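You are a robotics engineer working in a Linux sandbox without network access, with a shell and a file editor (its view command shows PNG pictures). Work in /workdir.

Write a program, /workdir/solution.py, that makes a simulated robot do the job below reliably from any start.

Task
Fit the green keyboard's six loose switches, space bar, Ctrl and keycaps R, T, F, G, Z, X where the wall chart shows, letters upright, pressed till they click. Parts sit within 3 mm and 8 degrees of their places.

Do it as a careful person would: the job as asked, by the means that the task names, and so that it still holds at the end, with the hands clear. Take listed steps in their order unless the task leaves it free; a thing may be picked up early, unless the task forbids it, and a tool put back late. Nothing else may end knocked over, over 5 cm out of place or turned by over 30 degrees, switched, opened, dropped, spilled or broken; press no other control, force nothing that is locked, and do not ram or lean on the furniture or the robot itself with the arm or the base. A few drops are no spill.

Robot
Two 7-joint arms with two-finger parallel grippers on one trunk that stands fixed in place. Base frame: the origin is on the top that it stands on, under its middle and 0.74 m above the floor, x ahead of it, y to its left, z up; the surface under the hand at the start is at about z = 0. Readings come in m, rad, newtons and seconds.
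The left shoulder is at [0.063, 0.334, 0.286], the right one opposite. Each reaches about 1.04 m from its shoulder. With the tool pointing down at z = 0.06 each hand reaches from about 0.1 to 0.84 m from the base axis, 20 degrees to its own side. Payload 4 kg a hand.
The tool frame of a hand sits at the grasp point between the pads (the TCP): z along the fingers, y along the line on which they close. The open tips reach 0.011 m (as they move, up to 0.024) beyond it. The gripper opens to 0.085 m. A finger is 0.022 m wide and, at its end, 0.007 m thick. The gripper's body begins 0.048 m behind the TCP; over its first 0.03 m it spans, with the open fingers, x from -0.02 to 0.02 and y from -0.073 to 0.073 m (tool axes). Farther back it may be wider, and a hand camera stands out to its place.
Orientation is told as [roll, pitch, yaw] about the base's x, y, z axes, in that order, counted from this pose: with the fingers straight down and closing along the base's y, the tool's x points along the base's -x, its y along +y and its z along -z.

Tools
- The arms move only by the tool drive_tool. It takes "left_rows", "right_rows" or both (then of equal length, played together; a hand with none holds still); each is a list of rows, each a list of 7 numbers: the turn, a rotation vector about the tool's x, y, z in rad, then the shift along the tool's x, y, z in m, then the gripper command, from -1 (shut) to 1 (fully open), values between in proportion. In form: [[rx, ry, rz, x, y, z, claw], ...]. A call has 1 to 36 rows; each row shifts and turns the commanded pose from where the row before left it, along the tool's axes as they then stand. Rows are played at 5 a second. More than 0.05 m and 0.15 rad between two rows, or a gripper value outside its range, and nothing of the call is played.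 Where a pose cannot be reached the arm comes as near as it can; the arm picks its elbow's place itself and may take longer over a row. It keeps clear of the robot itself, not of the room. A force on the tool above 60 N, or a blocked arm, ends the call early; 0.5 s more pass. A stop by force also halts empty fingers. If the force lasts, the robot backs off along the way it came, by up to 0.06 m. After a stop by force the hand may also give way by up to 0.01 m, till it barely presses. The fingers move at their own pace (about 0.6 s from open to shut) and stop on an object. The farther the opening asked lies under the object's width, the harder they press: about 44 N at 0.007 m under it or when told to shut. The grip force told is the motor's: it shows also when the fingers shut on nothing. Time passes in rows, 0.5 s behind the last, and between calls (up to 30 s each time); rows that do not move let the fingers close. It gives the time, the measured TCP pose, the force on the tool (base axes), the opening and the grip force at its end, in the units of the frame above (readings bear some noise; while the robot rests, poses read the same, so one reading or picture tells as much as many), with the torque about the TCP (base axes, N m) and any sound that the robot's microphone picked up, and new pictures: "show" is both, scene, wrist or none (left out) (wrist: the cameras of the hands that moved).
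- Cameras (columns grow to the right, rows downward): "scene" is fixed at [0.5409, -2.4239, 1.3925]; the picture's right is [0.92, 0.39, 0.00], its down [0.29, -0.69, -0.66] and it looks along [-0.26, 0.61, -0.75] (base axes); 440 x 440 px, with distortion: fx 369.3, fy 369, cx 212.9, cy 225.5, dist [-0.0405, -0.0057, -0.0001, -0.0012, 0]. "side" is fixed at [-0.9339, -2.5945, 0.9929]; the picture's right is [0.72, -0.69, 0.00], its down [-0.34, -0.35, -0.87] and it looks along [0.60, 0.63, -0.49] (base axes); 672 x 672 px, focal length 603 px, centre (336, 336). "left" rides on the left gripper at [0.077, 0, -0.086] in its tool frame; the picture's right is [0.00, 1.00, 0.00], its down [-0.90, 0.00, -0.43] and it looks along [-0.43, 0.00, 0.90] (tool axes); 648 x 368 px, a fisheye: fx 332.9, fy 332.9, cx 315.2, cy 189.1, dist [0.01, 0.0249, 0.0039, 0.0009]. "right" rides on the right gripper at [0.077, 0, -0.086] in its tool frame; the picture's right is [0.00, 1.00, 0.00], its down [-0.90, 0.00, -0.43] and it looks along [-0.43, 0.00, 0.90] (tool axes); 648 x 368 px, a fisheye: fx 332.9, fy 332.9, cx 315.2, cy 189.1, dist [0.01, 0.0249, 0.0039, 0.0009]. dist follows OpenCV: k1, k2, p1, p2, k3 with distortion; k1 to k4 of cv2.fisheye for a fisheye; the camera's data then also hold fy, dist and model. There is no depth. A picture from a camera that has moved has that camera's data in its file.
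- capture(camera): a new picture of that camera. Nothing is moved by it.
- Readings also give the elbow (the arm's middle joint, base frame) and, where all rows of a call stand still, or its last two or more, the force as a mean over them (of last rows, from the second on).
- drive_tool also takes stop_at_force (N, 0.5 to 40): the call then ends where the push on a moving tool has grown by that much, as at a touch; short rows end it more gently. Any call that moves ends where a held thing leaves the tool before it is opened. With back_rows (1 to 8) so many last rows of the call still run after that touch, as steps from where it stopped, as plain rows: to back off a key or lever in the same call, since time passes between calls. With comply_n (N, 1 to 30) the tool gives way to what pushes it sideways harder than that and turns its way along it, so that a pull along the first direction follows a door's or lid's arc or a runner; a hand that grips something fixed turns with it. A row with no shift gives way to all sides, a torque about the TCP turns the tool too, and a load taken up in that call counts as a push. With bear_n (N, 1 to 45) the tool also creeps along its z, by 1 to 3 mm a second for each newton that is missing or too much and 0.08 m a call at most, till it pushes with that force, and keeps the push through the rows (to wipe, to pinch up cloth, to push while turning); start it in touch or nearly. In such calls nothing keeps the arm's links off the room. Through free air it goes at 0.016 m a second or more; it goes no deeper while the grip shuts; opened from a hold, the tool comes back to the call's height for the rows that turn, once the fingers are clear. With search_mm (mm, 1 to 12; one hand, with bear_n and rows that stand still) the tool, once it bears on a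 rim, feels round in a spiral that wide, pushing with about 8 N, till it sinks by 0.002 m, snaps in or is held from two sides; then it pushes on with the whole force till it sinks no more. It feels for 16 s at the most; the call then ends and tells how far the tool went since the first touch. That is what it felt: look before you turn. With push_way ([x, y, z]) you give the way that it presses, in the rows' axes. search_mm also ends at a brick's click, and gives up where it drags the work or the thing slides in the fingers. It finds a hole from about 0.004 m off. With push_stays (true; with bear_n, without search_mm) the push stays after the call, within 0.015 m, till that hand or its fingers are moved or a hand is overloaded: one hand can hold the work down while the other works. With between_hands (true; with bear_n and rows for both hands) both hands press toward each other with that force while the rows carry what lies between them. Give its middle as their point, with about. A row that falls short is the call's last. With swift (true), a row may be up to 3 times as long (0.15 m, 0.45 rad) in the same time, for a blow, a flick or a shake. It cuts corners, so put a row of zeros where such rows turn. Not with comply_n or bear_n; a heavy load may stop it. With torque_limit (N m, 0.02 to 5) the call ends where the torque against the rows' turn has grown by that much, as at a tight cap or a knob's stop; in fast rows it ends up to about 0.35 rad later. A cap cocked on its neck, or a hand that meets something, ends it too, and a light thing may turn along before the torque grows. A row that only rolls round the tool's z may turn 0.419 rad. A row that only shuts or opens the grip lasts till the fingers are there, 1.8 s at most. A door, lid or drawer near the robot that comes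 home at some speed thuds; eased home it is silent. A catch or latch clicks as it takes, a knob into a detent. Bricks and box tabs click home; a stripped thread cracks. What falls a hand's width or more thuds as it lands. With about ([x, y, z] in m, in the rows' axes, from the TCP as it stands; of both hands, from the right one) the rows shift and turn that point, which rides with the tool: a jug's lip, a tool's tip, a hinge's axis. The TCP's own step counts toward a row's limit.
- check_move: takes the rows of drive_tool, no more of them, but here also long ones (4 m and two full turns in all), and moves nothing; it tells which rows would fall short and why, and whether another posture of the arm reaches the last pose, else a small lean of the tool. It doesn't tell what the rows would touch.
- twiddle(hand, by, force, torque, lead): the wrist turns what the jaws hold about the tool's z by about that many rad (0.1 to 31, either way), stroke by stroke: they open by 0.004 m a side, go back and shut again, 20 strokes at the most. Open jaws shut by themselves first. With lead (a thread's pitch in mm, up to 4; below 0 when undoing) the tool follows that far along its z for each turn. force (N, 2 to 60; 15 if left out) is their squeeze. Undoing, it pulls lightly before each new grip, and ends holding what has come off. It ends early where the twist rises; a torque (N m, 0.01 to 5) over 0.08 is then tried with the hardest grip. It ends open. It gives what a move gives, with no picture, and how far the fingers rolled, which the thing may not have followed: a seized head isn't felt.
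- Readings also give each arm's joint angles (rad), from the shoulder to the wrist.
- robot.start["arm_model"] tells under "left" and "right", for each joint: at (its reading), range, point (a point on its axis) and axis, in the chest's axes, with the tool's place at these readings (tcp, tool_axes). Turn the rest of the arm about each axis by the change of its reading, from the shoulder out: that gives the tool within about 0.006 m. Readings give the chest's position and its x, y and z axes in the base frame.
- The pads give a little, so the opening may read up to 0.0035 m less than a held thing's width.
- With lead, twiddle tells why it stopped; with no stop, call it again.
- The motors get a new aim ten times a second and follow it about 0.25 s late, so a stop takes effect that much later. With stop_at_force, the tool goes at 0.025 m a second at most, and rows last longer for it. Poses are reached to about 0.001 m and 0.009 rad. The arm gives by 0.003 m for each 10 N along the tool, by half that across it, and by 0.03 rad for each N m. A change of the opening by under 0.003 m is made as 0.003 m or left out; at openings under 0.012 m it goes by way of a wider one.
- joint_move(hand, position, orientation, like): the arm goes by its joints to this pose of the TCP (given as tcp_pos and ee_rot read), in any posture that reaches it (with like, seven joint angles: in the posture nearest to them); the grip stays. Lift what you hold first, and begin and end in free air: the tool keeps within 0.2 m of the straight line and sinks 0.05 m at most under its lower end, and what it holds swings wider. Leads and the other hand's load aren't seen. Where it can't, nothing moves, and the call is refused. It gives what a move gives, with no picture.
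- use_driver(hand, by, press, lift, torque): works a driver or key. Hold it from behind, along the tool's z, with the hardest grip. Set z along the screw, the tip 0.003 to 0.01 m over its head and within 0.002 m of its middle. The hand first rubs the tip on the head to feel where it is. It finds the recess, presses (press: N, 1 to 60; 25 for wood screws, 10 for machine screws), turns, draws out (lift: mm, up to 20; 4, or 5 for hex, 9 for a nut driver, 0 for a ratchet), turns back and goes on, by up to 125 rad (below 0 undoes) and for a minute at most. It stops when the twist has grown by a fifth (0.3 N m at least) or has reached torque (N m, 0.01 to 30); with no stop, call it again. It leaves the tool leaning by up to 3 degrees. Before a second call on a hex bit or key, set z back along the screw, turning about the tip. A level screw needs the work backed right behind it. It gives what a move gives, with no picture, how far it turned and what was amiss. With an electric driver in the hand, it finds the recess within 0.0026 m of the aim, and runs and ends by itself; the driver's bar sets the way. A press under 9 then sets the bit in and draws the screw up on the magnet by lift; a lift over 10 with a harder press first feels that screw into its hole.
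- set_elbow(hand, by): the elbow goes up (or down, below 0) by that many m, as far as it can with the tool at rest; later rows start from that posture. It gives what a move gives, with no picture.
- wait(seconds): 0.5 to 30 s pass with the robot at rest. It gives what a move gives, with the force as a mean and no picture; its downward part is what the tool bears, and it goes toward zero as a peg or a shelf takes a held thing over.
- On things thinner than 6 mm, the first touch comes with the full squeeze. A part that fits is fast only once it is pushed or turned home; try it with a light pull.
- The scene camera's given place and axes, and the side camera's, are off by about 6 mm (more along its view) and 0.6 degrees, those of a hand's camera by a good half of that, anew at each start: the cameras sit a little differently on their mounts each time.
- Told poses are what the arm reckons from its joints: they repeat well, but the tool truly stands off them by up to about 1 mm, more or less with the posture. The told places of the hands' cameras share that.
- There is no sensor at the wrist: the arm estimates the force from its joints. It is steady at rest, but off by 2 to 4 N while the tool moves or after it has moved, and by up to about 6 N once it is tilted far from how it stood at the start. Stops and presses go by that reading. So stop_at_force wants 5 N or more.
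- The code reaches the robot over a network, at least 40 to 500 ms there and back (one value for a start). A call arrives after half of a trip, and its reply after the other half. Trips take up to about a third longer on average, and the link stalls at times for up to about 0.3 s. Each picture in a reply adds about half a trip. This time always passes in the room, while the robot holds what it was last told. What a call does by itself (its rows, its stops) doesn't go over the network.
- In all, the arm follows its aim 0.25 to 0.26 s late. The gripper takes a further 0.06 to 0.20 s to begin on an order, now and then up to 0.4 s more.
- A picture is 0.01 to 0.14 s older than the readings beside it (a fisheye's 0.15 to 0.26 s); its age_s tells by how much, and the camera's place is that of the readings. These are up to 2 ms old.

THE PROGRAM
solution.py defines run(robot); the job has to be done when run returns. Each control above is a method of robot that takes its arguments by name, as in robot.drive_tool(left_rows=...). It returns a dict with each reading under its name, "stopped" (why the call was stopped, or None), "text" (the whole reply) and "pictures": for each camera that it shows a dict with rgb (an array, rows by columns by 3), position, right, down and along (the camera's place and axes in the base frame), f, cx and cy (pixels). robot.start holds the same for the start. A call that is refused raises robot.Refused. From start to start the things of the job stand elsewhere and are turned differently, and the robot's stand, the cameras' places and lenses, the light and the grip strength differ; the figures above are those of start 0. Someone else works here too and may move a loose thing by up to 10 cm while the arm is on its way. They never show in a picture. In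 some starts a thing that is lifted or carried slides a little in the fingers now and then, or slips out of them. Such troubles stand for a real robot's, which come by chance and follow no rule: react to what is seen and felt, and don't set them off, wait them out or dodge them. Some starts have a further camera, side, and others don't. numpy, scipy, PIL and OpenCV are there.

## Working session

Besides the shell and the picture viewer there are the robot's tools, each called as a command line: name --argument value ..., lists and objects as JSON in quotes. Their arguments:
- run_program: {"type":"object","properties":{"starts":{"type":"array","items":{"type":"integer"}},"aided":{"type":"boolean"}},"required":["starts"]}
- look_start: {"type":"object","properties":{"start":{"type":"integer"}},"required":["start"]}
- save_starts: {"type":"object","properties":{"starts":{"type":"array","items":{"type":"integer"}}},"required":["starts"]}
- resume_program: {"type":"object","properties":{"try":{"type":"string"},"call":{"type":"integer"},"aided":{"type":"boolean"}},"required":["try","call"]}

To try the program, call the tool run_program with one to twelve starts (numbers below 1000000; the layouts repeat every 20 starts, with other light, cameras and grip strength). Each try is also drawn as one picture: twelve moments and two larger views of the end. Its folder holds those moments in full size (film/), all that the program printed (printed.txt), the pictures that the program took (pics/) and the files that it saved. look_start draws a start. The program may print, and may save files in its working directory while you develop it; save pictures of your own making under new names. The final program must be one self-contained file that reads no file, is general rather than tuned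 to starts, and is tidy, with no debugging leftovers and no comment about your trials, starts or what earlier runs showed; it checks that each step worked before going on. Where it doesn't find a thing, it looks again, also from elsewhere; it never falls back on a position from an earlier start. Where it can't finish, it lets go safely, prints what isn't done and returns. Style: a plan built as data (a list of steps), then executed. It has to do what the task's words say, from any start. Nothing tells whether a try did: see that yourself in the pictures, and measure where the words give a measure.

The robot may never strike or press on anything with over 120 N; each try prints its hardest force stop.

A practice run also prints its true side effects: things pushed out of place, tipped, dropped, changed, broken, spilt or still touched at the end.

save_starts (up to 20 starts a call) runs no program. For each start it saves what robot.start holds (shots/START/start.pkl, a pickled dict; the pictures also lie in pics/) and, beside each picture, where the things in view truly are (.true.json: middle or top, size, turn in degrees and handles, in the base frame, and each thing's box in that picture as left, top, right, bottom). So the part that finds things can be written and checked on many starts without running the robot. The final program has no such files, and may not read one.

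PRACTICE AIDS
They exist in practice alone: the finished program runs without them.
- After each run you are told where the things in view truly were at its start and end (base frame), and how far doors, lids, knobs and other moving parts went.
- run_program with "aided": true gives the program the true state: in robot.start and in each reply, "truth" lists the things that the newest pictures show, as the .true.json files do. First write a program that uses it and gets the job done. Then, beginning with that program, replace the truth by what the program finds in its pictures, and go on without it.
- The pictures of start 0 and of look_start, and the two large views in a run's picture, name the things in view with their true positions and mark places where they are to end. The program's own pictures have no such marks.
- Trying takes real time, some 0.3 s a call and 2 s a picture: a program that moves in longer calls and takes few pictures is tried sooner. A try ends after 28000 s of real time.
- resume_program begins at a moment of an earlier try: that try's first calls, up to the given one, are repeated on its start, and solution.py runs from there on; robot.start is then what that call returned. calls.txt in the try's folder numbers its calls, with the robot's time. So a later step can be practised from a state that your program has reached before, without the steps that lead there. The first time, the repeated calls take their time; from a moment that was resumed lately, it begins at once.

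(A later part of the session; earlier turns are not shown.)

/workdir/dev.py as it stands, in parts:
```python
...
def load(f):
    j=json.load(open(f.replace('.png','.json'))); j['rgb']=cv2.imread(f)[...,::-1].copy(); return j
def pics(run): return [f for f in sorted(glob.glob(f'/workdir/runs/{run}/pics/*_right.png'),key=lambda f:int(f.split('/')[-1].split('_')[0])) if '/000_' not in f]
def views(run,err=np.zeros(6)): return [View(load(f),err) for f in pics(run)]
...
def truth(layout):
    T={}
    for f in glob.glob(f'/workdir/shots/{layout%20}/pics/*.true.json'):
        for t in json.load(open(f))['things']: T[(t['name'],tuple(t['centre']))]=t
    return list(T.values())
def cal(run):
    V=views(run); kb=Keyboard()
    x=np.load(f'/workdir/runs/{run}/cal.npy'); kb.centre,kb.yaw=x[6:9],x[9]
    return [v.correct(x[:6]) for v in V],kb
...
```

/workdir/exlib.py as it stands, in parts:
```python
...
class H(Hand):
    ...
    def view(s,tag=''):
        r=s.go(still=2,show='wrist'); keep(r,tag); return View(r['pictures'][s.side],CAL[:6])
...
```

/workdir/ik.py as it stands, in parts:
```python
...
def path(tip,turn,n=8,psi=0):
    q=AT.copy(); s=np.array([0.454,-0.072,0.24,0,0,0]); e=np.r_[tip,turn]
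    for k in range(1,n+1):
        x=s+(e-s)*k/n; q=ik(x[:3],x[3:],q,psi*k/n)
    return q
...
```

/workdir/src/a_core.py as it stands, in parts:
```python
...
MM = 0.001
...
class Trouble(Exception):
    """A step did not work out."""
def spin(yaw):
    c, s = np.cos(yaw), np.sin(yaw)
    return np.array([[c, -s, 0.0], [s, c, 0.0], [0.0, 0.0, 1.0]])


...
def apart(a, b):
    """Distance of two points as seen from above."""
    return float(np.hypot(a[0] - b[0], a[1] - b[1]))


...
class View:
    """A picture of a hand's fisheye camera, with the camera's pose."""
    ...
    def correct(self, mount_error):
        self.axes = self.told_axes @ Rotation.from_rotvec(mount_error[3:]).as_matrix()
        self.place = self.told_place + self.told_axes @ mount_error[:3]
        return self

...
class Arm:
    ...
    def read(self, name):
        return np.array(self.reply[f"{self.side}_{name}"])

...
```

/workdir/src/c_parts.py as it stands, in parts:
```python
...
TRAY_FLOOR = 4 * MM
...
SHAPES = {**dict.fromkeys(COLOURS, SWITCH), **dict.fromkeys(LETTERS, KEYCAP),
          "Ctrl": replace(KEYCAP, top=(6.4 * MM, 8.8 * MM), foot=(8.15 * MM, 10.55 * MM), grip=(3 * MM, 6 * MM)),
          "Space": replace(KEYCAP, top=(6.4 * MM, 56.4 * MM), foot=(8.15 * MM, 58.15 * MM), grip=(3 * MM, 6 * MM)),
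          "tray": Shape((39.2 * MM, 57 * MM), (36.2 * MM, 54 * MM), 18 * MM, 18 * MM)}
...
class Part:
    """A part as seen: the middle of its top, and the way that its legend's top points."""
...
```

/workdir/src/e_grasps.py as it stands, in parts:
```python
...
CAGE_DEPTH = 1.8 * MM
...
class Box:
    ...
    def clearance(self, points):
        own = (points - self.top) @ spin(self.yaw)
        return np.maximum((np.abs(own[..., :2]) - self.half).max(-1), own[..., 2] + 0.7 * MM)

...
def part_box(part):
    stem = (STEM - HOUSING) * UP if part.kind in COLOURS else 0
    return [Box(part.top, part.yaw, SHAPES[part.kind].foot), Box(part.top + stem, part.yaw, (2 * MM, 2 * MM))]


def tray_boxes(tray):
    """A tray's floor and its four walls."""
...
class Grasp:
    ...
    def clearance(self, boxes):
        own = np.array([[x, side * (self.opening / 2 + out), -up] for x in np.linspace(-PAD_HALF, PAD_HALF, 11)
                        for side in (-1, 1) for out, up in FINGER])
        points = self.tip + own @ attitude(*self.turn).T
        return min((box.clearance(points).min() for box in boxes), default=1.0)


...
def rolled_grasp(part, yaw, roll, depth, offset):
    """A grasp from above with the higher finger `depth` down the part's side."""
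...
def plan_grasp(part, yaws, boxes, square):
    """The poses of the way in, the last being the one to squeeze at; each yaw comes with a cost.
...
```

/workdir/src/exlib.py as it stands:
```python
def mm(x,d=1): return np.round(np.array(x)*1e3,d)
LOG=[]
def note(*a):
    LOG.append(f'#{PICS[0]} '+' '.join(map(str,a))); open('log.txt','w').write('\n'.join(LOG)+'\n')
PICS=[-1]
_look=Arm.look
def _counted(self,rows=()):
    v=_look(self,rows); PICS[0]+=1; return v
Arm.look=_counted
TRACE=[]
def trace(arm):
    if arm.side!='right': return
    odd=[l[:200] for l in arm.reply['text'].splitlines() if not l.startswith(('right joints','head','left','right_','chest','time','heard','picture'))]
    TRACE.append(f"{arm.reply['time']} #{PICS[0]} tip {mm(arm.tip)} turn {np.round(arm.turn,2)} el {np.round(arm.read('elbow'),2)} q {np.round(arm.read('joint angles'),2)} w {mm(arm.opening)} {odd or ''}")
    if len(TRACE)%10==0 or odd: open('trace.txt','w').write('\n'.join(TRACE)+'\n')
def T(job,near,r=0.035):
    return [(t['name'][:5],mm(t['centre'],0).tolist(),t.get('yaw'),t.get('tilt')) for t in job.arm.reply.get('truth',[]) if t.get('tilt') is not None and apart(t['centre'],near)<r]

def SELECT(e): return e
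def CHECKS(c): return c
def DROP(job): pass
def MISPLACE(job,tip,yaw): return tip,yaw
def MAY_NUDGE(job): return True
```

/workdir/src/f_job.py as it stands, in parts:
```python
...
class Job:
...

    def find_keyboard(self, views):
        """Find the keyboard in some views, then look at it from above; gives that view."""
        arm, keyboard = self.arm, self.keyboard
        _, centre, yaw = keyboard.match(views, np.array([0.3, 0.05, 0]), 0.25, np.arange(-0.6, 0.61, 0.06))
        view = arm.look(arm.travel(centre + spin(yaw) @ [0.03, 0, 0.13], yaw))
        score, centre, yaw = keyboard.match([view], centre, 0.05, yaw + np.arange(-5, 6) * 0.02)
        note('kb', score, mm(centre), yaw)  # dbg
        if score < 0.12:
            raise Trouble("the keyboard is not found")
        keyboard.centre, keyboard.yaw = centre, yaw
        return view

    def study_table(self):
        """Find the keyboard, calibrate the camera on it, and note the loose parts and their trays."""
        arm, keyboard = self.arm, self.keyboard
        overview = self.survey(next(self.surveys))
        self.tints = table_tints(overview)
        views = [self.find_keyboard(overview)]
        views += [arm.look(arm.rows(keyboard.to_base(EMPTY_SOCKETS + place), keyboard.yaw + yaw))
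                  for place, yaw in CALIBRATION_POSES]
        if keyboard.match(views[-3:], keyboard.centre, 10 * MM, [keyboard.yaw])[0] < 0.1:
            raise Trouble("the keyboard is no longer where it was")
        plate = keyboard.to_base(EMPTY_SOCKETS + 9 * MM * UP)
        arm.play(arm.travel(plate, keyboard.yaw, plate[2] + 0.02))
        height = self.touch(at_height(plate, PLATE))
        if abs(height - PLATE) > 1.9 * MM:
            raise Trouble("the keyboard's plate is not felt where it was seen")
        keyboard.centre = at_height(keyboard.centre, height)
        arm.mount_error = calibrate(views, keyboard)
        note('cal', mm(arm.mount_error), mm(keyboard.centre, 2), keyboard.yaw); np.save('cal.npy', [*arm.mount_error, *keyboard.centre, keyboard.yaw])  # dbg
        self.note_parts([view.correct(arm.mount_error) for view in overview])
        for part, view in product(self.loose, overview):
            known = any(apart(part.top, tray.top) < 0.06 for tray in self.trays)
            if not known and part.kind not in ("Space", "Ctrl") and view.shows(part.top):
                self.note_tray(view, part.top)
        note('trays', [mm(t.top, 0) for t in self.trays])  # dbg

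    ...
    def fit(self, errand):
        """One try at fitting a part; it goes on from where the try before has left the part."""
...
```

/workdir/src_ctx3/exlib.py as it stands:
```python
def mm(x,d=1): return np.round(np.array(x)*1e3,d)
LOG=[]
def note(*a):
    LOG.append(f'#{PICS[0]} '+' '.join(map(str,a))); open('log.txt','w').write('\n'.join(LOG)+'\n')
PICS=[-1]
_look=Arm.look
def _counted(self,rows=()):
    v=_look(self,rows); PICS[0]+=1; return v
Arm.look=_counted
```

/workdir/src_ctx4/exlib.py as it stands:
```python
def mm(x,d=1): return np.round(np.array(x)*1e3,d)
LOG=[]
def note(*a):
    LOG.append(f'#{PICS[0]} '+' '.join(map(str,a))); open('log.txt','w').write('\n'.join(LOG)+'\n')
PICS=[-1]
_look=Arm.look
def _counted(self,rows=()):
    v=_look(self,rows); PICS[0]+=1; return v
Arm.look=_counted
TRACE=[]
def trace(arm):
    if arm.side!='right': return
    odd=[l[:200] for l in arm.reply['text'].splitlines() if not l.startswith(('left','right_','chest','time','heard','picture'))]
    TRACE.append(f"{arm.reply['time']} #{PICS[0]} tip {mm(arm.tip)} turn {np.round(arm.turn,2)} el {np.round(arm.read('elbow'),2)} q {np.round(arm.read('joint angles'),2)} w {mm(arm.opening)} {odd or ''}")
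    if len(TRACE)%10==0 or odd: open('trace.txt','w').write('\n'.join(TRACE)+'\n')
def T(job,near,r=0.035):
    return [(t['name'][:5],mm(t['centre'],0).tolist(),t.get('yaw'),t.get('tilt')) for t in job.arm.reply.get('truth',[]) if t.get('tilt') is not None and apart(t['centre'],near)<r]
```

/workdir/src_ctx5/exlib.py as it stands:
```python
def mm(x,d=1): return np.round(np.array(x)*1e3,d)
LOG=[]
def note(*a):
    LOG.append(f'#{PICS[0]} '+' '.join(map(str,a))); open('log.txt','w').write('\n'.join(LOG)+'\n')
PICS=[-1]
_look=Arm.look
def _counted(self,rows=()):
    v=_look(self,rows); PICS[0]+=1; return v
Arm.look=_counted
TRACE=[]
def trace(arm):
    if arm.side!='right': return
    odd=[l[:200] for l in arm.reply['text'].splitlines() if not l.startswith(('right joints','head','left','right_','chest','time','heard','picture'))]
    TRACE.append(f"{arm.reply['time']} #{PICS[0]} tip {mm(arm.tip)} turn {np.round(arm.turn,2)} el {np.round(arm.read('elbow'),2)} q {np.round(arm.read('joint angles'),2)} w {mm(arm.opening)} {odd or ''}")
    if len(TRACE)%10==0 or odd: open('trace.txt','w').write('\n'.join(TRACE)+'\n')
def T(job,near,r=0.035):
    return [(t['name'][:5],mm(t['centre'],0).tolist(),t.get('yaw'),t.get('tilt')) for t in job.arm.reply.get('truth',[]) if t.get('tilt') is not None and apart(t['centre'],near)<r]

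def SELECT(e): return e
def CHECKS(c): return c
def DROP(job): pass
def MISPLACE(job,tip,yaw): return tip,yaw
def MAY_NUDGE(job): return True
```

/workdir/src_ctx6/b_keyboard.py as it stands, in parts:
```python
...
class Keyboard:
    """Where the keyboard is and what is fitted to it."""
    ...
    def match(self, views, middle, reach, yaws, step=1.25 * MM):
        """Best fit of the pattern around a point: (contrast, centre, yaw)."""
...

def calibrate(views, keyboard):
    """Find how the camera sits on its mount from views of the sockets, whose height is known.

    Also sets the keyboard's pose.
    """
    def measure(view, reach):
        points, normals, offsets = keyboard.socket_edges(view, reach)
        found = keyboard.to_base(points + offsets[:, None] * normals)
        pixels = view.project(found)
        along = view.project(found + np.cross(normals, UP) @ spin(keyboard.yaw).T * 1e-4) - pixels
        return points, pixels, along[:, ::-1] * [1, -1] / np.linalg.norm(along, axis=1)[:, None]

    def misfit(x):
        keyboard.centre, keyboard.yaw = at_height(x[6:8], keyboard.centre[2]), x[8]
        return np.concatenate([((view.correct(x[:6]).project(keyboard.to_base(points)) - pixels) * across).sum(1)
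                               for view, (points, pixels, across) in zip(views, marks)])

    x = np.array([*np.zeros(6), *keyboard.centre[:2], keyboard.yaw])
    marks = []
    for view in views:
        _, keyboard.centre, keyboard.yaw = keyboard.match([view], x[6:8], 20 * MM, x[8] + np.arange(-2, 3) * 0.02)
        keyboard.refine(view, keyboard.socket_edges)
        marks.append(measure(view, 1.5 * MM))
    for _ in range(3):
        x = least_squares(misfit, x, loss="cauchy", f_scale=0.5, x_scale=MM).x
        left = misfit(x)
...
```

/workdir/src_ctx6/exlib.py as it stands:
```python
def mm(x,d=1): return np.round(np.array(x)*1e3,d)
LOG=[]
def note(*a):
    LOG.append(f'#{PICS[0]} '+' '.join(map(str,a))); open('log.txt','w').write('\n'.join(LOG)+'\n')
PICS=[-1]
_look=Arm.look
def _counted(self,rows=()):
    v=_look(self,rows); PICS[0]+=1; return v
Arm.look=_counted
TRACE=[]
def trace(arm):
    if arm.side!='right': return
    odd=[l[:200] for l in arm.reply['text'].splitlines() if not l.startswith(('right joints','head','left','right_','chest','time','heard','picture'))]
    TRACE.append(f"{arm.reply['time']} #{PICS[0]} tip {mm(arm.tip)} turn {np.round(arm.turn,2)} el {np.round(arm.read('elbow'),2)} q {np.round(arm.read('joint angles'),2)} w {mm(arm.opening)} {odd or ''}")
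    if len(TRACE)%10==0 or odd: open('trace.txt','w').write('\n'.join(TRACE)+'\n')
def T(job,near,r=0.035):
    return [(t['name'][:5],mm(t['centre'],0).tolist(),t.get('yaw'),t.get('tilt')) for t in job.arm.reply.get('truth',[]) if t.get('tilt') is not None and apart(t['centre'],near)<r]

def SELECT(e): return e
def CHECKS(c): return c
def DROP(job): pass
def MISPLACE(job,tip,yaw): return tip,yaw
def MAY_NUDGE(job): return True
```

View /workdir/v/a.png

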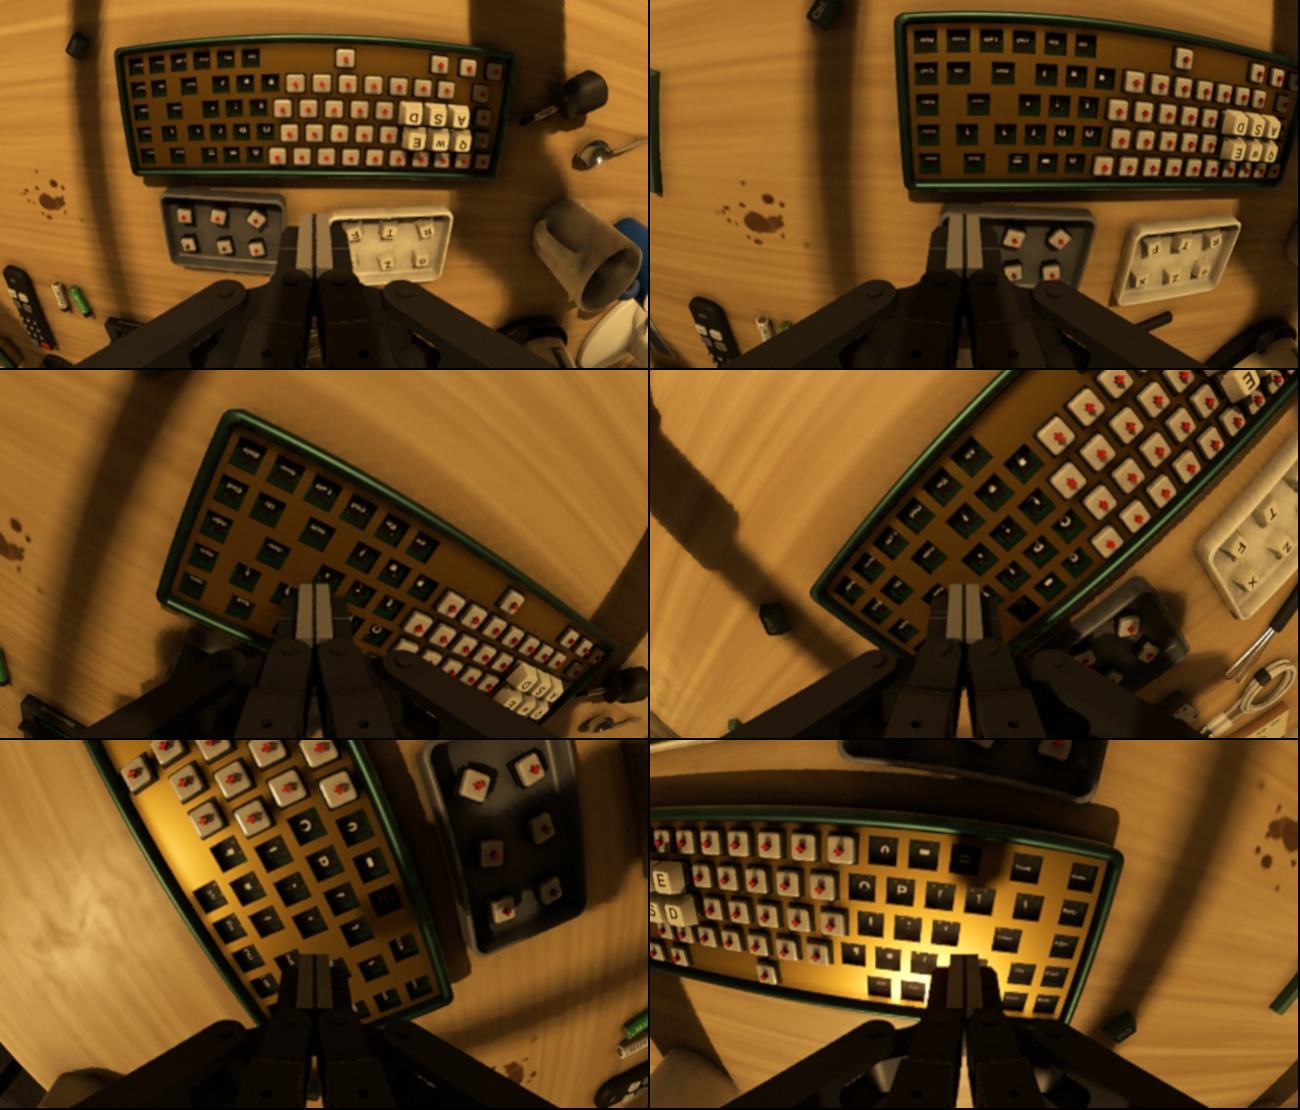

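```bash
cd /workdir; cat > /tmp/l.py <<'E'
exec(open('/workdir/dev.py').read())
P=pics('027_start138')
V=[View(load(P[n])) for n in range(5,11)]
kb=Keyboard()
s,c,y=kb.match([V[0]],np.array([0.275,0.19,0]),0.05,np.arange(-5,6)*0.02+0.05); kb.centre,kb.yaw=c,y
print(mm(calibrate(V,kb)),mm(kb.centre),kb.yaw)
print([round(float(kb.match([v],kb.centre,10*MM,[kb.yaw])[0]),2) for v in V])
import os
for r in sorted(glob.glob('/workdir/runs/02[567]*')):
    run=r.split('/')[-1]; P=pics(run); L=open(r+'/log.txt').read().splitlines()
    n=[int(l.split()[0][1:]) for l in L if l.split()[1]=='kb'][0]
    V=[View(load(P[k])) for k in range(n,n+6)]
    x=np.load(r+'/cal.npy') if os.path.exists(r+'/cal.npy') else np.r_[np.zeros(6),0.275,0.191,0.0139,0.05]
    kb=Keyboard(); s,kb.centre,kb.yaw=kb.match([V[0]],x[6:9],0.02,np.arange(-2,3)*0.02+x[9])
    each=[round(float(kb.match([v],kb.centre,10*MM,[kb.yaw])[0]),2) for v in V]
    off=[round(float(kb.match([v],kb.centre+[0.03,0.03,0],10*MM,[kb.yaw])[0]),2) for v in V]
    print(run,mm(x[:6]),each,'off',off)
E
python /tmp/l.py
```

```text
[-0.   4.3 -7.1  0.9  5.3 -3.3] [274.9 190.9  13.9] 0.052781458776023846
[0.3, 0.35, 0.42, 0.33, 0.37, 0.33]
025_start100 [ 1.4 -0.3 -4.4 -5.5  7.9  0.2] [0.24, 0.23, 0.33, 0.24, 0.28, 0.2] off [0.04, 0.09, 0.08, 0.07, 0.08, 0.11]
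025_start101 [-3.3 -3.7  4.5 -1.1 -3.4  8.1] [0.27, 0.3, 0.3, 0.23, 0.31, 0.19] off [0.06, 0.09, 0.05, 0.09, 0.11, 0.09]
025_start102 [-0.3 -0.1  1.8 -5.6  4.6  2.1] [0.35, 0.37, 0.45, 0.34, 0.4, 0.32] off [0.06, 0.11, 0.05, 0.11, 0.17, 0.16]
025_start103 [-1.  -3.9 -1.5 -2.1  3.1 -6. ] [0.31, 0.36, 0.42, 0.33, 0.35, 0.28] off [0.06, 0.1, 0.07, 0.1, 0.08, 0.11]
025_start104 [  1.4   2.   -0.4  -3.8 -10.4   0.7] [0.28, 0.34, 0.41, 0.3, 0.38, 0.26] off [0.05, 0.11, 0.06, 0.12, 0.14, 0.12]
025_start105 [-2.1 -2.  -2.5 -9.1 -2.2 -4.1] [0.26, 0.3, 0.36, 0.26, 0.27, 0.21] off [0.06, 0.1, 0.07, 0.09, 0.11, 0.11]
025_start106 [ 2.2  0.5 -4.  -3.1 -8.6  3.1] [0.2, 0.23, 0.31, 0.22, 0.26, 0.16] off [0.06, 0.12, 0.06, 0.1, 0.13, 0.1]
025_start107 [ 1.2 -0.1  1.7  2.7  1.2  2.7] [0.36, 0.4, 0.44, 0.36, 0.38, 0.3] off [0.06, 0.11, 0.04, 0.11, 0.12, 0.14]
025_start108 [ 1.4 -1.2  5.2 -5.6 -5.9  2.9] [0.31, 0.34, 0.37, 0.28, 0.36, 0.28] off [0.06, 0.1, 0.06, 0.11, 0.12, 0.14]
025_start109 [-0.4 -1.5  0.5 -2.9  4.2 -0.2] [0.34, 0.37, 0.44, 0.34, 0.38, 0.32] off [0.06, 0.11, 0.05, 0.12, 0.11, 0.1]
025_start110 [ 0.1  2.3  0.9  1.2 -2.   8.3] [0.28, 0.31, 0.44, 0.3, 0.39, 0.3] off [0.04, 0.07, 0.06, 0.08, 0.11, 0.14]
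025_start111 [  3.5   0.1   3.6 -13.4  -1.5   3.4] [0.34, 0.38, 0.42, 0.33, 0.42, 0.32] off [0.05, 0.08, 0.08, 0.11, 0.15, 0.16]
026_start112 [-2.6 -0.3 -3.8 -5.7  0.2 -3.5] [0.22, 0.27, 0.33, 0.24, 0.25, 0.17] off [0.06, 0.08, 0.09, 0.07, 0.14, 0.11]
026_start113 [ 0.6 -0.1 -3.8 -3.7 -4.3  8.3] [0.24, 0.27, 0.37, 0.25, 0.31, 0.21] off [0.05, 0.12, 0.07, 0.09, 0.15, 0.12]
026_start114 [  0.2   3.2  -2.5 -11.3   3.7   4.5] [0.22, 0.25, 0.32, 0.23, 0.3, 0.19] off [0.05, 0.1, 0.07, 0.09, 0.08, 0.1]
026_start115 [-1.2  2.4 -6.3 -7.9  1.  -3.6] [0.16, 0.17, 0.26, 0.17, 0.2, 0.11] off [0.04, 0.08, 0.07, 0.08, 0.1, 0.09]
026_start116 [ 2.  -3.2 -1.3 -1.2 -3.   5.3] [0.3, 0.35, 0.43, 0.32, 0.34, 0.29] off [0.05, 0.09, 0.03, 0.08, 0.08, 0.11]
026_start117 [ -2.1  -3.1   1.5 -10.2   2.6  -3.3] [0.32, 0.36, 0.44, 0.33, 0.37, 0.31] off [0.06, 0.1, 0.05, 0.1, 0.11, 0.11]
026_start118 [  0.2  -1.9   4.8 -10.1  -5.3  -0.5] [0.29, 0.3, 0.33, 0.26, 0.34, 0.26] off [0.03, 0.08, 0.05, 0.11, 0.13, 0.14]
026_start119 [  1.   -2.9  -0.1 -13.3  -1.1   4.1] [0.32, 0.35, 0.43, 0.34, 0.36, 0.31] off [0.05, 0.09, 0.07, 0.09, 0.1, 0.11]
026_start126 [ -3.    2.2  -2.9 -12.    3.1   7.8] [0.2, 0.22, 0.3, 0.22, 0.3, 0.17] off [0.06, 0.12, 0.06, 0.1, 0.08, 0.1]
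026_start130 [ 5.1 -1.5  4.   1.2 -5.3 11.3] [0.3, 0.32, 0.32, 0.28, 0.36, 0.24] off [0.06, 0.08, 0.07, 0.08, 0.15, 0.13]
027_start131 [-0.9 -1.8  0.1 -3.5 -1.5  2.8] [0.31, 0.37, 0.47, 0.34, 0.36, 0.31] off [0.05, 0.09, 0.06, 0.08, 0.11, 0.11]
027_start132 [-4.6 -0.  -3.  -4.6 -2.   4.1] [0.23, 0.24, 0.35, 0.23, 0.27, 0.19] off [0.05, 0.08, 0.08, 0.07, 0.1, 0.11]
027_start133 [ 2.  -3.5 -3.  -9.4  1.1  8.2] [0.27, 0.29, 0.39, 0.29, 0.32, 0.25] off [0.05, 0.11, 0.04, 0.09, 0.14, 0.11]
027_start134 [-0.7 -4.3 -3.  -3.1 -3.2  3.4] [0.3, 0.32, 0.41, 0.3, 0.33, 0.26] off [0.05, 0.1, 0.04, 0.09, 0.07, 0.11]
027_start135 [ 3.  -3.  -4.2 -3.7 -6.1  1. ] [0.24, 0.29, 0.35, 0.25, 0.29, 0.21] off [0.05, 0.1, 0.04, 0.09, 0.1, 0.1]
027_start136 [-0.2 -0.8  0.8 -8.5  1.7  7.7] [0.32, 0.37, 0.43, 0.34, 0.4, 0.32] off [0.05, 0.09, 0.06, 0.08, 0.13, 0.15]
027_start137 [ 0.9 -0.4  3.  -1.6 -4.8  0.6] [0.33, 0.36, 0.43, 0.32, 0.36, 0.31] off [0.06, 0.1, 0.04, 0.1, 0.13, 0.14]
027_start138 [0. 0. 0. 0. 0. 0.] [0.15, 0.15, 0.25, 0.15, 0.18, 0.1] off [0.05, 0.08, 0.06, 0.07, 0.09, 0.08]
027_start139 [-1.5 -2.8 -7.2 -9.3 -2.5  8.4] [0.17, 0.19, 0.29, 0.18, 0.21, 0.12] off [0.03, 0.09, 0.06, 0.07, 0.08, 0.1]
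027_start140 [  0.3  -0.8   1.4  -8.    0.6 -11.5] [0.33, 0.39, 0.45, 0.34, 0.41, 0.31] off [0.05, 0.1, 0.09, 0.09, 0.13, 0.15]
027_start141 [  3.4  -2.9  -3.9 -11.5   0.    9.8] [0.23, 0.25, 0.33, 0.25, 0.31, 0.22] off [0.04, 0.1, 0.05, 0.08, 0.11, 0.1]
027_start142 [-4.1 -1.4 -1.7  5.7 -0.7  5.6] [0.3, 0.34, 0.44, 0.31, 0.32, 0.26] off [0.06, 0.11, 0.06, 0.1, 0.12, 0.13]
```

```bash
cd /workdir; python - <<'E'
def sub(f,a,b):
    s=open(f).read(); assert s.count(a)==1,(f,a,s.count(a)); open(f,'w').write(s.replace(a,b))
sub('src/f_job.py','''    def find_keyboard(self, views):
        """Find the keyboard in some views, then look at it from above; gives that view."""''','''    def find_keyboard(self, views, setbacks=(0,)):
        """Find the keyboard in some views, then look at it from above; gives that view.

        The camera is moved along its axis by the one of the setbacks that fits best.
        """''')
sub('src/f_job.py','''        score, centre, yaw = keyboard.match([view], centre, 0.05, yaw + np.arange(-5, 6) * 0.02)
        note('kb', score, mm(centre), yaw)  # dbg
        if score < 0.12:
            raise Trouble("the keyboard is not found")
        keyboard.centre, keyboard.yaw = centre, yaw
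        return view
''','''        fits = [(*keyboard.match([view.correct(error)], centre, 0.05, yaw + np.arange(-5, 6) * 0.02), error)
                for error in arm.mount_error - np.outer(setbacks, np.eye(6)[2])]
        score, centre, yaw, error = max(fits, key=lambda fit: fit[0])
        note('kb', score, mm(centre), yaw, mm(error))  # dbg
        if score < 0.13:
            raise Trouble("the keyboard is not found")
        keyboard.centre, keyboard.yaw, arm.mount_error = centre, yaw, error
        return view.correct(error)
''')
sub('src/f_job.py','self.find_keyboard(overview)]','self.find_keyboard(overview, np.arange(-12, 13, 4) * MM)]')
sub('src/f_job.py','''        if keyboard.match(views[-3:], keyboard.centre, 10 * MM, [keyboard.yaw])[0] < 0.1:''','''        if max(keyboard.match([view], keyboard.centre, 10 * MM, [keyboard.yaw])[0] for view in views[-2:]) < 0.14:''')
sub('src/f_job.py','calibrate(views, keyboard)','calibrate(views, keyboard, arm.mount_error)')
sub('src/b_keyboard.py','def calibrate(views, keyboard):','def calibrate(views, keyboard, mount_error):')
sub('src/b_keyboard.py','x = np.array([*np.zeros(6), *keyboard.centre[:2], keyboard.yaw])','x = np.array([*mount_error, *keyboard.centre[:2], keyboard.yaw])')
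E
for r in 027_start134 027_start136 027_start137 027_start139 027_start141 027_start142 027_start132 026_start113 026_start119 026_start130; do echo $r; awk '/ == /{p=index($0,"== R ")>0} p' runs/$r/log.txt | grep "pick\|  in\|eased\|shut\|TROUBLE" | cut -c1-170 | head -12; done;  echo; awk '/ == /{p=index($0,"== G ")>0} p' runs/027_start133/log.txt | cut -c1-170
```

```text
027_start134
#12  pick R seen-shift [-0.1 -0.  -0.2] turn [-90.   0.   0.] clear [0.3 1.6]
#12   in [-0.4  0.8 -0.3] 2.7
#12   eased [-0.2  0.5 -1.5] 0.8
#12   in2 [ 1.2  0.9 -3.7] 8.3 17.2
#12   in2 [ 0.9  0.5 -1.5] 5.7 20.0
#12 TROUBLE something is in the fingers' way [386.9 163.9  12.8] 
027_start136
#12  pick R seen-shift [-0.   0.3 -0.1] turn [-90.   0.   0.] clear [-0.1  1.2]
#12   in [ 0.1  0.5 -0.2] 4.4
#12   eased [ 0.1  0.3 -1.3] 1.9
#12   in2 [ 1.7  1.  -3.3] 8.2 17.1
#12   in2 [0.  0.6 0.9] 2.0 19.9
#12   shut [0.  0.6 0.8] 12.9 0.0
#12 TROUBLE the jaws did not close on the part [345.3 202.9   8.5] 
027_start137
#12  pick R seen-shift [-0.4 -0.2 -0.4] turn [-90.   0.   0.] clear [-0.2  1.1]
#12   in [ 0.4 -0.4 -0.3] 5.0
#12   eased [ 0.4 -0.4 -1.6] 0.8
#12   in2 [ 1.3  0.2 -4.3] 7.1 16.7
#12   in2 [ 1.   0.2 -4. ] 7.5 20.0
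#12 TROUBLE something is in the fingers' way [383.  252.9  13.5] 
027_start139
#12  pick R seen-shift [-0.1 -0.1  0.1] turn [-90.   0.   0.] clear [0.  1.3]
#12   in [ 0.4 -0.8 -0.2] 4.1
#12   eased [ 0.2 -0.6 -1.3] 1.0
#12   in2 [ 1.6  0.4 -3.3] 9.2 17.0
#12   in2 [ 1.4  0.  -2.4] 7.0 20.1
#12 TROUBLE something is in the fingers' way [341.6 195.9  13.4] 
027_start141
#12  pick R seen-shift [ 0.3  0.1 -0.1] turn [-90.   0.   0.] clear [0.1 1.4]
#12   in [ 0.5  0.6 -0.2] 2.7
#12   eased [ 0.6  0.7 -1.3] -0.4
#12   in2 [ 1.3  1.1 -3.7] 7.5 17.2
#12   in2 [ 1.4  0.4 -3. ] 5.2 20.3
#12 TROUBLE something is in the fingers' way [387.7 181.7  13.4] 
027_start142
#12  pick R seen-shift [-0.4  0.3 -0.2] turn [-90.   0.   0.] clear [0.3 1.6]
#12   in [ 0.2  0.6 -0.2] 3.4
#12   eased [ 0.2  0.5 -1.4] 0.4
#12   in2 [ 1.2  0.9 -3.3] 8.8 17.1
#12   in2 [ 1.5  0.7 -2.4] 8.5 20.1
#12 TROUBLE something is in the fingers' way [347.2 218.5  13. ] 
027_start132
#12  pick R seen-shift [ 0.3  0.1 -0.6] turn [-90.   0.   0.] clear [0.1 1.3]
#12   in [ 0.8  0.1 -0.1] 0.1
#12   in2 [ 0.2 -0.2  0.3] -2.1 16.8
#12   shut [ 0.6 -0.1 -0. ] 15.9 17.0
026_start113
#14  pick R seen-shift [-0.7  0.3  0.5] turn [-90.   0.   0.] clear [-0.4  1.5]
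#14   in [ 0.1  0.1 -0.3] 4.5
#14   eased [ 0.1  0.2 -1.5] 0.5
#14   in2 [ 1.   0.2 -3.9] 9.0 17.2
#14   in2 [ 1.3  0.3 -3.9] 8.2 20.0
#14 TROUBLE something is in the fingers' way [390.6 233.2  14. ] 
#17  pick R seen-shift [-0.1 -0.3  0.7] turn [0. 0. 4.] clear [0.6 1.2]
#17   in [ 0.6 -0.7  0.5] 0.6
#17   in2 [ 0.4 -0.6  0.7] 1.6 16.8
#17   shut [ 0.3 -0.6  0.6] 15.9 21.1
026_start119
#14  pick R seen-shift [ 0.2 -0.1 -0.3] turn [-90.   0.   0.] clear [-0.2  1.1]
#14   in [ 0.1  0.3 -0.3] 5.2
#14   eased [-0.4 -0.1 -1.4] 0.4
#14   in2 [ 1.6  0.6 -3.3] 8.8 17.2
#14   in2 [ 1.3 -0.1 -2.5] 7.9 20.0
#14 TROUBLE something is in the fingers' way [342.2 197.3  12.7] 
#17  pick R seen-shift [ 0.3 -0.1 -0.3] turn [-0.  0.  0.] clear [0.1 2.1]
#17   in [ 0.3 -0.3 -0.4] 4.0
#17   eased [ 0.1 -0.6 -1.4] -0.8
#17   in2 [-0.4  1.  -3.6] 5.5 17.2
#17   in2 [-0.7  1.7 -3.4] 5.4 20.4
#17 TROUBLE something is in the fingers' way [340.8 193.   13.4] 
026_start130
#14  pick R seen-shift [-0.7 -0.4  0.6] turn [-90.   0.   0.] clear [-0.6  1.6]
#14   in [ 0.1  0.3 -0.7] 2.9
#14 TROUBLE something is in the fingers' way [341.4 256.3  13.1] 
#17  pick R seen-shift [ 0.2 -0.8  0.8] turn [0. 0. 0.] clear [-0.6  2.1]
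#17   in [-0.3  0.7 -0.2] 5.0
#17   eased [-0.2  0.5 -0.9] 0.6
#17   in2 [-0.7  1.7 -3.1] 6.5 17.3
#17   in2 [0.2 0.4 1. ] 0.1 19.9
#17   shut [0.2 0.4 0.9] 16.1 17.6

#34 == G G 0 149.4
#35  seen G ('G', 0.91)
#36  pick G seen-shift [ 0.2 -0.1 -0.6] turn [-0.  0.  4.] clear [1.3 1.1]
#36   in [ 0.5 -0.2 -0. ] -1.9
#36   in2 [ 1.1 -0.5  1.3] -1.1 17.5
#36   shut [ 0.6 -0.4  1.1] 13.7 0.0
#36 TROUBLE the jaws did not close on the part [417.9 234.5   7.7] 
```

```bash
cd /workdir; cat > /tmp/l.py <<'E'
exec(open('/workdir/dev.py').read())
import pickle
for s in (131,133,134,135,137,140,141):
    R=pickle.load(open(f'/workdir/runs/027_start{s}/rec.pkl','rb'))
    r=R[-1]; T=truth(s); out={}
    seen=[]
    for t in T:
        if t['name'] in('letter keycap','red key switch','brown key switch') and t['centre'][2]<0.015 and all(apart(t['centre'],q)>0.005 for q in seen):
            seen.append(t['centre'])
            top,yaw=min(R[0]['trays'],key=lambda tr:apart(tr[0],t['centre']))
            own=(np.array(t['centre'])-top)@spin(yaw)
            out[(t['name'][0]=='l',round(own[0]/0.017),round(own[1]/0.035))]=f"{own[0]*1e3:5.1f},{own[1]*1e3:5.1f},{t['yaw']+90-np.degrees(yaw):4.0f}"
    print(s,' | '.join(out[k] for k in sorted(out)))
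E
python /tmp/l.py; for r in runs/025*; do echo $r $(awk '/ == /{p=index($0,"== R ")>0} p' $r/log.txt | grep "pick\|  in\|eased\|TROUBLE" | sed 's/seen-shift \[[^]]*\]//; s/^#[0-9]* *//' | cut -c1-70 | head -6); done
```

```text
131 -18.2,-29.4,  -3 | -18.9,  2.6, -14 | -18.8, 37.6, -36 |  13.9,-30.7,   8 |  14.0,  5.3,  10 |  14.3, 36.4,  13 | -18.8,-32.3,  16 | -19.1, -0.2,  -5 | -18.7, 35.9,  21 |  15.5,-35.8,  10 |  17.9,  0.5,  17 |  16.4, 35.4,   1
133 -18.8,-30.1,  -4 | -19.6,  3.1, -15 | -18.3, 37.1, -36 |  13.2,-31.2,   8 |  13.6,  5.8,  10 |  13.7, 35.9,  13 | -18.3,-32.7,  17 | -18.2, -0.4,  -4 | -17.6, 35.8,  22 |  16.7,-35.1,  11 |  18.3,  1.0,  17 |  17.7, 36.3,   2
134 -15.1,-36.3,  -2 | -17.2, -3.8, -13 | -17.1, 30.5, -35 |  16.1,-37.0,   9 |  15.4, -0.7,  11 |  15.1, 30.6,  14 | -17.5,-32.8,  16 | -18.3, -0.8,  -5 | -17.2, 35.2,  21 |  17.6,-35.9,  10 |  18.7,  0.1,  16 |  17.8, 35.1,   1
135 -16.7,-34.8,  -2 | -18.5, -2.8, -13 | -18.7, 32.4, -35 |  14.5,-35.1,   9 |  14.2,  1.1,  11 |  14.7, 31.4,  14 | -18.4,-32.8,  16 | -18.9,  0.2,  -5 | -18.6, 36.4,  21 |  15.9,-35.2,  10 |  18.2,  1.0,  17 |  16.5, 36.0,   1
137 -16.0,-36.1,  -2 | -17.9, -2.9, -13 | -17.4, 31.5, -35 |  15.7,-35.7,   9 |  14.6,  0.3,  11 |  14.9, 30.7,  14 | -19.0,-33.1,  17 | -20.4, -1.1,  -4 | -19.7, 34.9,  22 |  15.0,-35.7,  11 |  16.6,  0.2,  17 |  15.3, 35.3,   2
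140 -16.8,-33.1,  -2 | -18.8, -0.6, -13 | -18.6, 33.6, -35 |  14.3,-34.0,   9 |  13.8,  2.4,  11 |  13.7, 33.6,  14 | -18.0,-31.9,  16 | -19.4,  1.1,  -5 | -18.1, 37.3,  21 |  16.3,-34.4,  10 |  17.6,  1.8,  17 |  17.1, 36.9,   1
141 -14.2,-35.7,  -2 | -16.9, -3.6, -13 | -16.5, 31.5, -35 |  16.8,-36.0,   9 |  16.3,  0.1,  12 |  15.5, 31.2,  15 | -17.0,-33.3,  17 | -17.1, -0.2,  -4 | -16.0, 35.8,  22 |  17.9,-35.3,  11 |  20.0,  0.6,  17 |  18.0, 35.8,   2
runs/025_start100 pick R turn [-90. 0. 0.] clear [-0.2 1.3] in [ 0.5 0.3 -0.2] 0.0 in2 [ 1.4 0.7 -1.6] 4.6 17.1 TROUBLE something is in the fingers' way [390.8 216.5 10.8] pick R turn [0. 0. 4.] clear [1.3 1.5] in [ 0.2 0. -0.1] -0.4
runs/025_start101 pick R turn [-90. 0. 0.] clear [0.1 1.4] in [ 0.6 -0.1 -0.4] 4.6 in2 [ 0.1 -0.6 1.5] -0.1 17.2
runs/025_start102 pick R turn [-90. 0. 0.] clear [-0.1 1.2] in [-0. -0.2 -0.2] 2.3 in2 [-0.1 -0. -0. ] 0.5 16.8
runs/025_start103 pick R turn [-90. 0. 0.] clear [0.5 1.8] in [ 0.7 0.5 -0.5] 2.9 in2 [0.2 0.3 0.8] 1.0 16.8
runs/025_start104 pick R turn [-90. 0. 0.] clear [-0.4 1.1] in [ 0.4 0.2 -0.4] 4.3 in2 [ 0.1 -0.1 0.4] 1.2 16.7
runs/025_start105 pick R turn [-90. 0. 0.] clear [0.2 1.5] in [-0.1 0.2 -0.3] 3.7 in2 [0.3 0.2 0.1] 0.3 16.8
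runs/025_start106 pick R turn [-90. 0. 0.] clear [-0. 1.3] in [ 0.5 -0.1 -0.4] 6.6 in2 [ 1.2 0.9 -2. ] 7.9 17.2 TROUBLE something is in the fingers' way [389. 142. 10.8] pick R turn [0. 0. 4.] clear [1.3 1.8] in [ 0.3 -0.6 0.3] 1.9
runs/025_start107 pick R turn [-90. 0. 0.] clear [-0.2 1.1] in [-0.7 0.3 -0.4] 7.9 in2 [ 0.3 0. -1.7] 8.6 17.5 TROUBLE something is in the fingers' way [332.7 181.7 10.9] pick R turn [0. 0. 0.] clear [0.5 2.1] in [-0.7 -0.2 -0.3] 5.9
runs/025_start108 pick R turn [-90. 0. 0.] clear [0.3 1.6] in [ 0.6 0.9 -0.3] 5.4 in2 [ 1.3 1.2 -2.1] 5.6 17.1 TROUBLE something is in the fingers' way [345.4 250.2 10.3] pick R turn [-0. 0. 4.] clear [1.3 2.1] in [-0.1 -0.2 0.4] -0.7
runs/025_start109 pick R turn [-90. 0. 0.] clear [0. 1.3] in [-0.7 0.4 -0.2] 6.2 in2 [ 0.8 0.9 -1.8] 7.8 17.6 TROUBLE something is in the fingers' way [391.8 175.5 11.2] pick R turn [-0. 0. 4.] clear [1.3 2.1] in [-0.3 -0.3 0.4] -0.1
runs/025_start110 pick R turn [-90. 0. 0.] clear [-0.2 1.1] in [ 0.2 0.3 -0.4] 3.6 in2 [-0.1 -0.1 0. ] 0.0 17.2
runs/025_start111 pick R turn [-90. 0. 0.] clear [-0.3 1. ] in [-0.2 -0.3 -0.4] 4.2 in2 [-0.1 0.6 -2. ] 4.0 17.3 TROUBLE something is in the fingers' way [345.3 255. 11.2] pick R turn [-0. 0. 4.] clear [1.1 2.1] in [-0.1 -0.2 -0.2] 0.0
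```

```bash
cd /workdir; cat > /tmp/l.py <<'E'
exec(open('/workdir/dev.py').read())
caps=[(-18.4,-32.8,16),(-18.9,0,-5),(-18.3,36,21),(16.5,-35.3,10),(18.2,0.8,17),(16.8,35.8,1)]
sw=[(-16.3,-35,-2),(-18,-2,-13),(-17.8,32.5,-35),(15,-35,9),(14.6,1,11),(14.7,31.8,14)]
tray=Part('tray',np.array([0,0,0.018]),0)
for kind,L in (('R',caps),('red',sw)):
    parts=[Part(kind,np.array([x*MM,y*MM,TRAY_FLOOR+SHAPES[kind].height]),np.radians(a)) for x,y,a in L]
    for p in parts:
        boxes=tray_boxes(tray)+[b for q in parts if q is not p for b in part_box(q)]
        res=[]
        for q in (0,-1):
            yaw=p.yaw+q*np.pi/2
            best=sorted(((rolled_grasp(p,yaw,roll,CAGE_DEPTH,off*MM).clearance(boxes)/MM-0.02*abs(off)-abs(roll),q,roll,off) for roll in (0,.07,-.07,.12,-.12,.17,-.17,.23,-.23) for off in np.arange(-10,11,1.)),reverse=True)[0]
            d=max(((rolled_grasp(p,yaw,0,SHAPES[kind].grip[0],off*MM).clearance(boxes)/MM-0.02*abs(off),off) for off in np.arange(-10,11,1.)))
            res.append((np.round(best,2).tolist(),'direct',np.round(d,1).tolist()))
        g=plan_grasp(p,[(p.yaw,0),(p.yaw-np.pi/2,1.5),(p.yaw-np.pi,3)],boxes,0)
        print(kind,mm(p.top[:2]),res,'| now',[(np.degrees(x.turn-[p.yaw,0,0]).round().tolist(),float(mm(x.clearance(boxes)))) for x in g])
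E
python /tmp/l.py
```

```text
R [-18.4 -32.8] [([1.28, 0.0, -0.07, -8.0], 'direct', [-0.9, 0.0]), ([-0.28, -1.0, 0.0, -6.0], 'direct', [-1.0, -4.0])] | now [([0.0, 0.0, -4.0], 1.3), ([-16.0, 0.0, 0.0], 2.3)]
R [-18.9   0. ] [([4.27, 0.0, 0.0, -2.0], 'direct', [3.5, 0.0]), ([-0.17, -1.0, 0.0, 10.0], 'direct', [-0.9, 0.0])] | now [([0.0, 0.0, 0.0], 2.5)]
R [-18.3  36. ] [([-1.37, 0.0, 0.0, 2.0], 'direct', [-1.4, 2.0]), ([1.01, -1.0, -0.07, -10.0], 'direct', [-1.0, -4.0])] | now [([-90.0, 0.0, 0.0], -0.4), ([-111.0, 0.0, 0.0], 1.6)]
R [ 16.5 -35.3] [([0.42, 0.0, 0.0, -4.0], 'direct', [-0.9, 0.0]), ([1.2, -1.0, 0.12, 6.0], 'direct', [-0.9, 0.0])] | now [([-90.0, 0.0, 4.0], 1.1), ([-100.0, 0.0, 0.0], 1.4)]
R [18.2  0.8] [([4.8, 0.0, 0.0, 5.0], 'direct', [3.4, 3.0]), ([0.84, -1.0, 0.07, 10.0], 'direct', [-1.0, 3.0])] | now [([0.0, 0.0, 0.0], 2.5)]
R [16.8 35.8] [([0.59, 0.0, 0.07, 0.0], 'direct', [-0.9, 0.0]), ([1.25, -1.0, 0.07, 0.0], 'direct', [-0.7, 0.0])] | now [([0.0, 0.0, 4.0], 0.7), ([-1.0, 0.0, 0.0], 1.2)]
red [-16.3 -35. ] [([2.87, 0.0, -0.12, 4.0], 'direct', [0.9, 0.0]), ([2.45, -1.0, -0.07, 0.0], 'direct', [0.9, 0.0])] | now [([0.0, 0.0, 0.0], 0.9)]
red [-18.  -2.] [([4.84, 0.0, 0.0, -3.0], 'direct', [4.1, -2.0]), ([2.25, -1.0, -0.07, 9.0], 'direct', [0.9, 2.0])] | now [([0.0, 0.0, 0.0], 2.7)]
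red [-17.8  32.5] [([1.71, 0.0, 0.07, -6.0], 'direct', [1.2, -7.0]), ([1.01, -1.0, 0.0, 3.0], 'direct', [0.8, 3.0])] | now [([0.0, 0.0, 0.0], 0.9)]
red [ 15. -35.] [([2.35, 0.0, -0.07, -5.0], 'direct', [0.9, 0.0]), ([2.52, -1.0, 0.07, 6.0], 'direct', [0.9, 0.0])] | now [([0.0, 0.0, 0.0], 0.9)]
red [14.6  1. ] [([6.16, 0.0, 0.12, 0.0], 'direct', [4.1, 0.0]), ([2.55, -1.0, 0.07, 5.0], 'direct', [0.9, 0.0])] | now [([0.0, 0.0, 0.0], 3.8)]
red [14.7 31.8] [([2.59, 0.0, 0.07, 3.0], 'direct', [1.0, 10.0]), ([2.45, -1.0, 0.07, 0.0], 'direct', [0.9, 0.0])] | now [([0.0, 0.0, 0.0], 0.9)]
```

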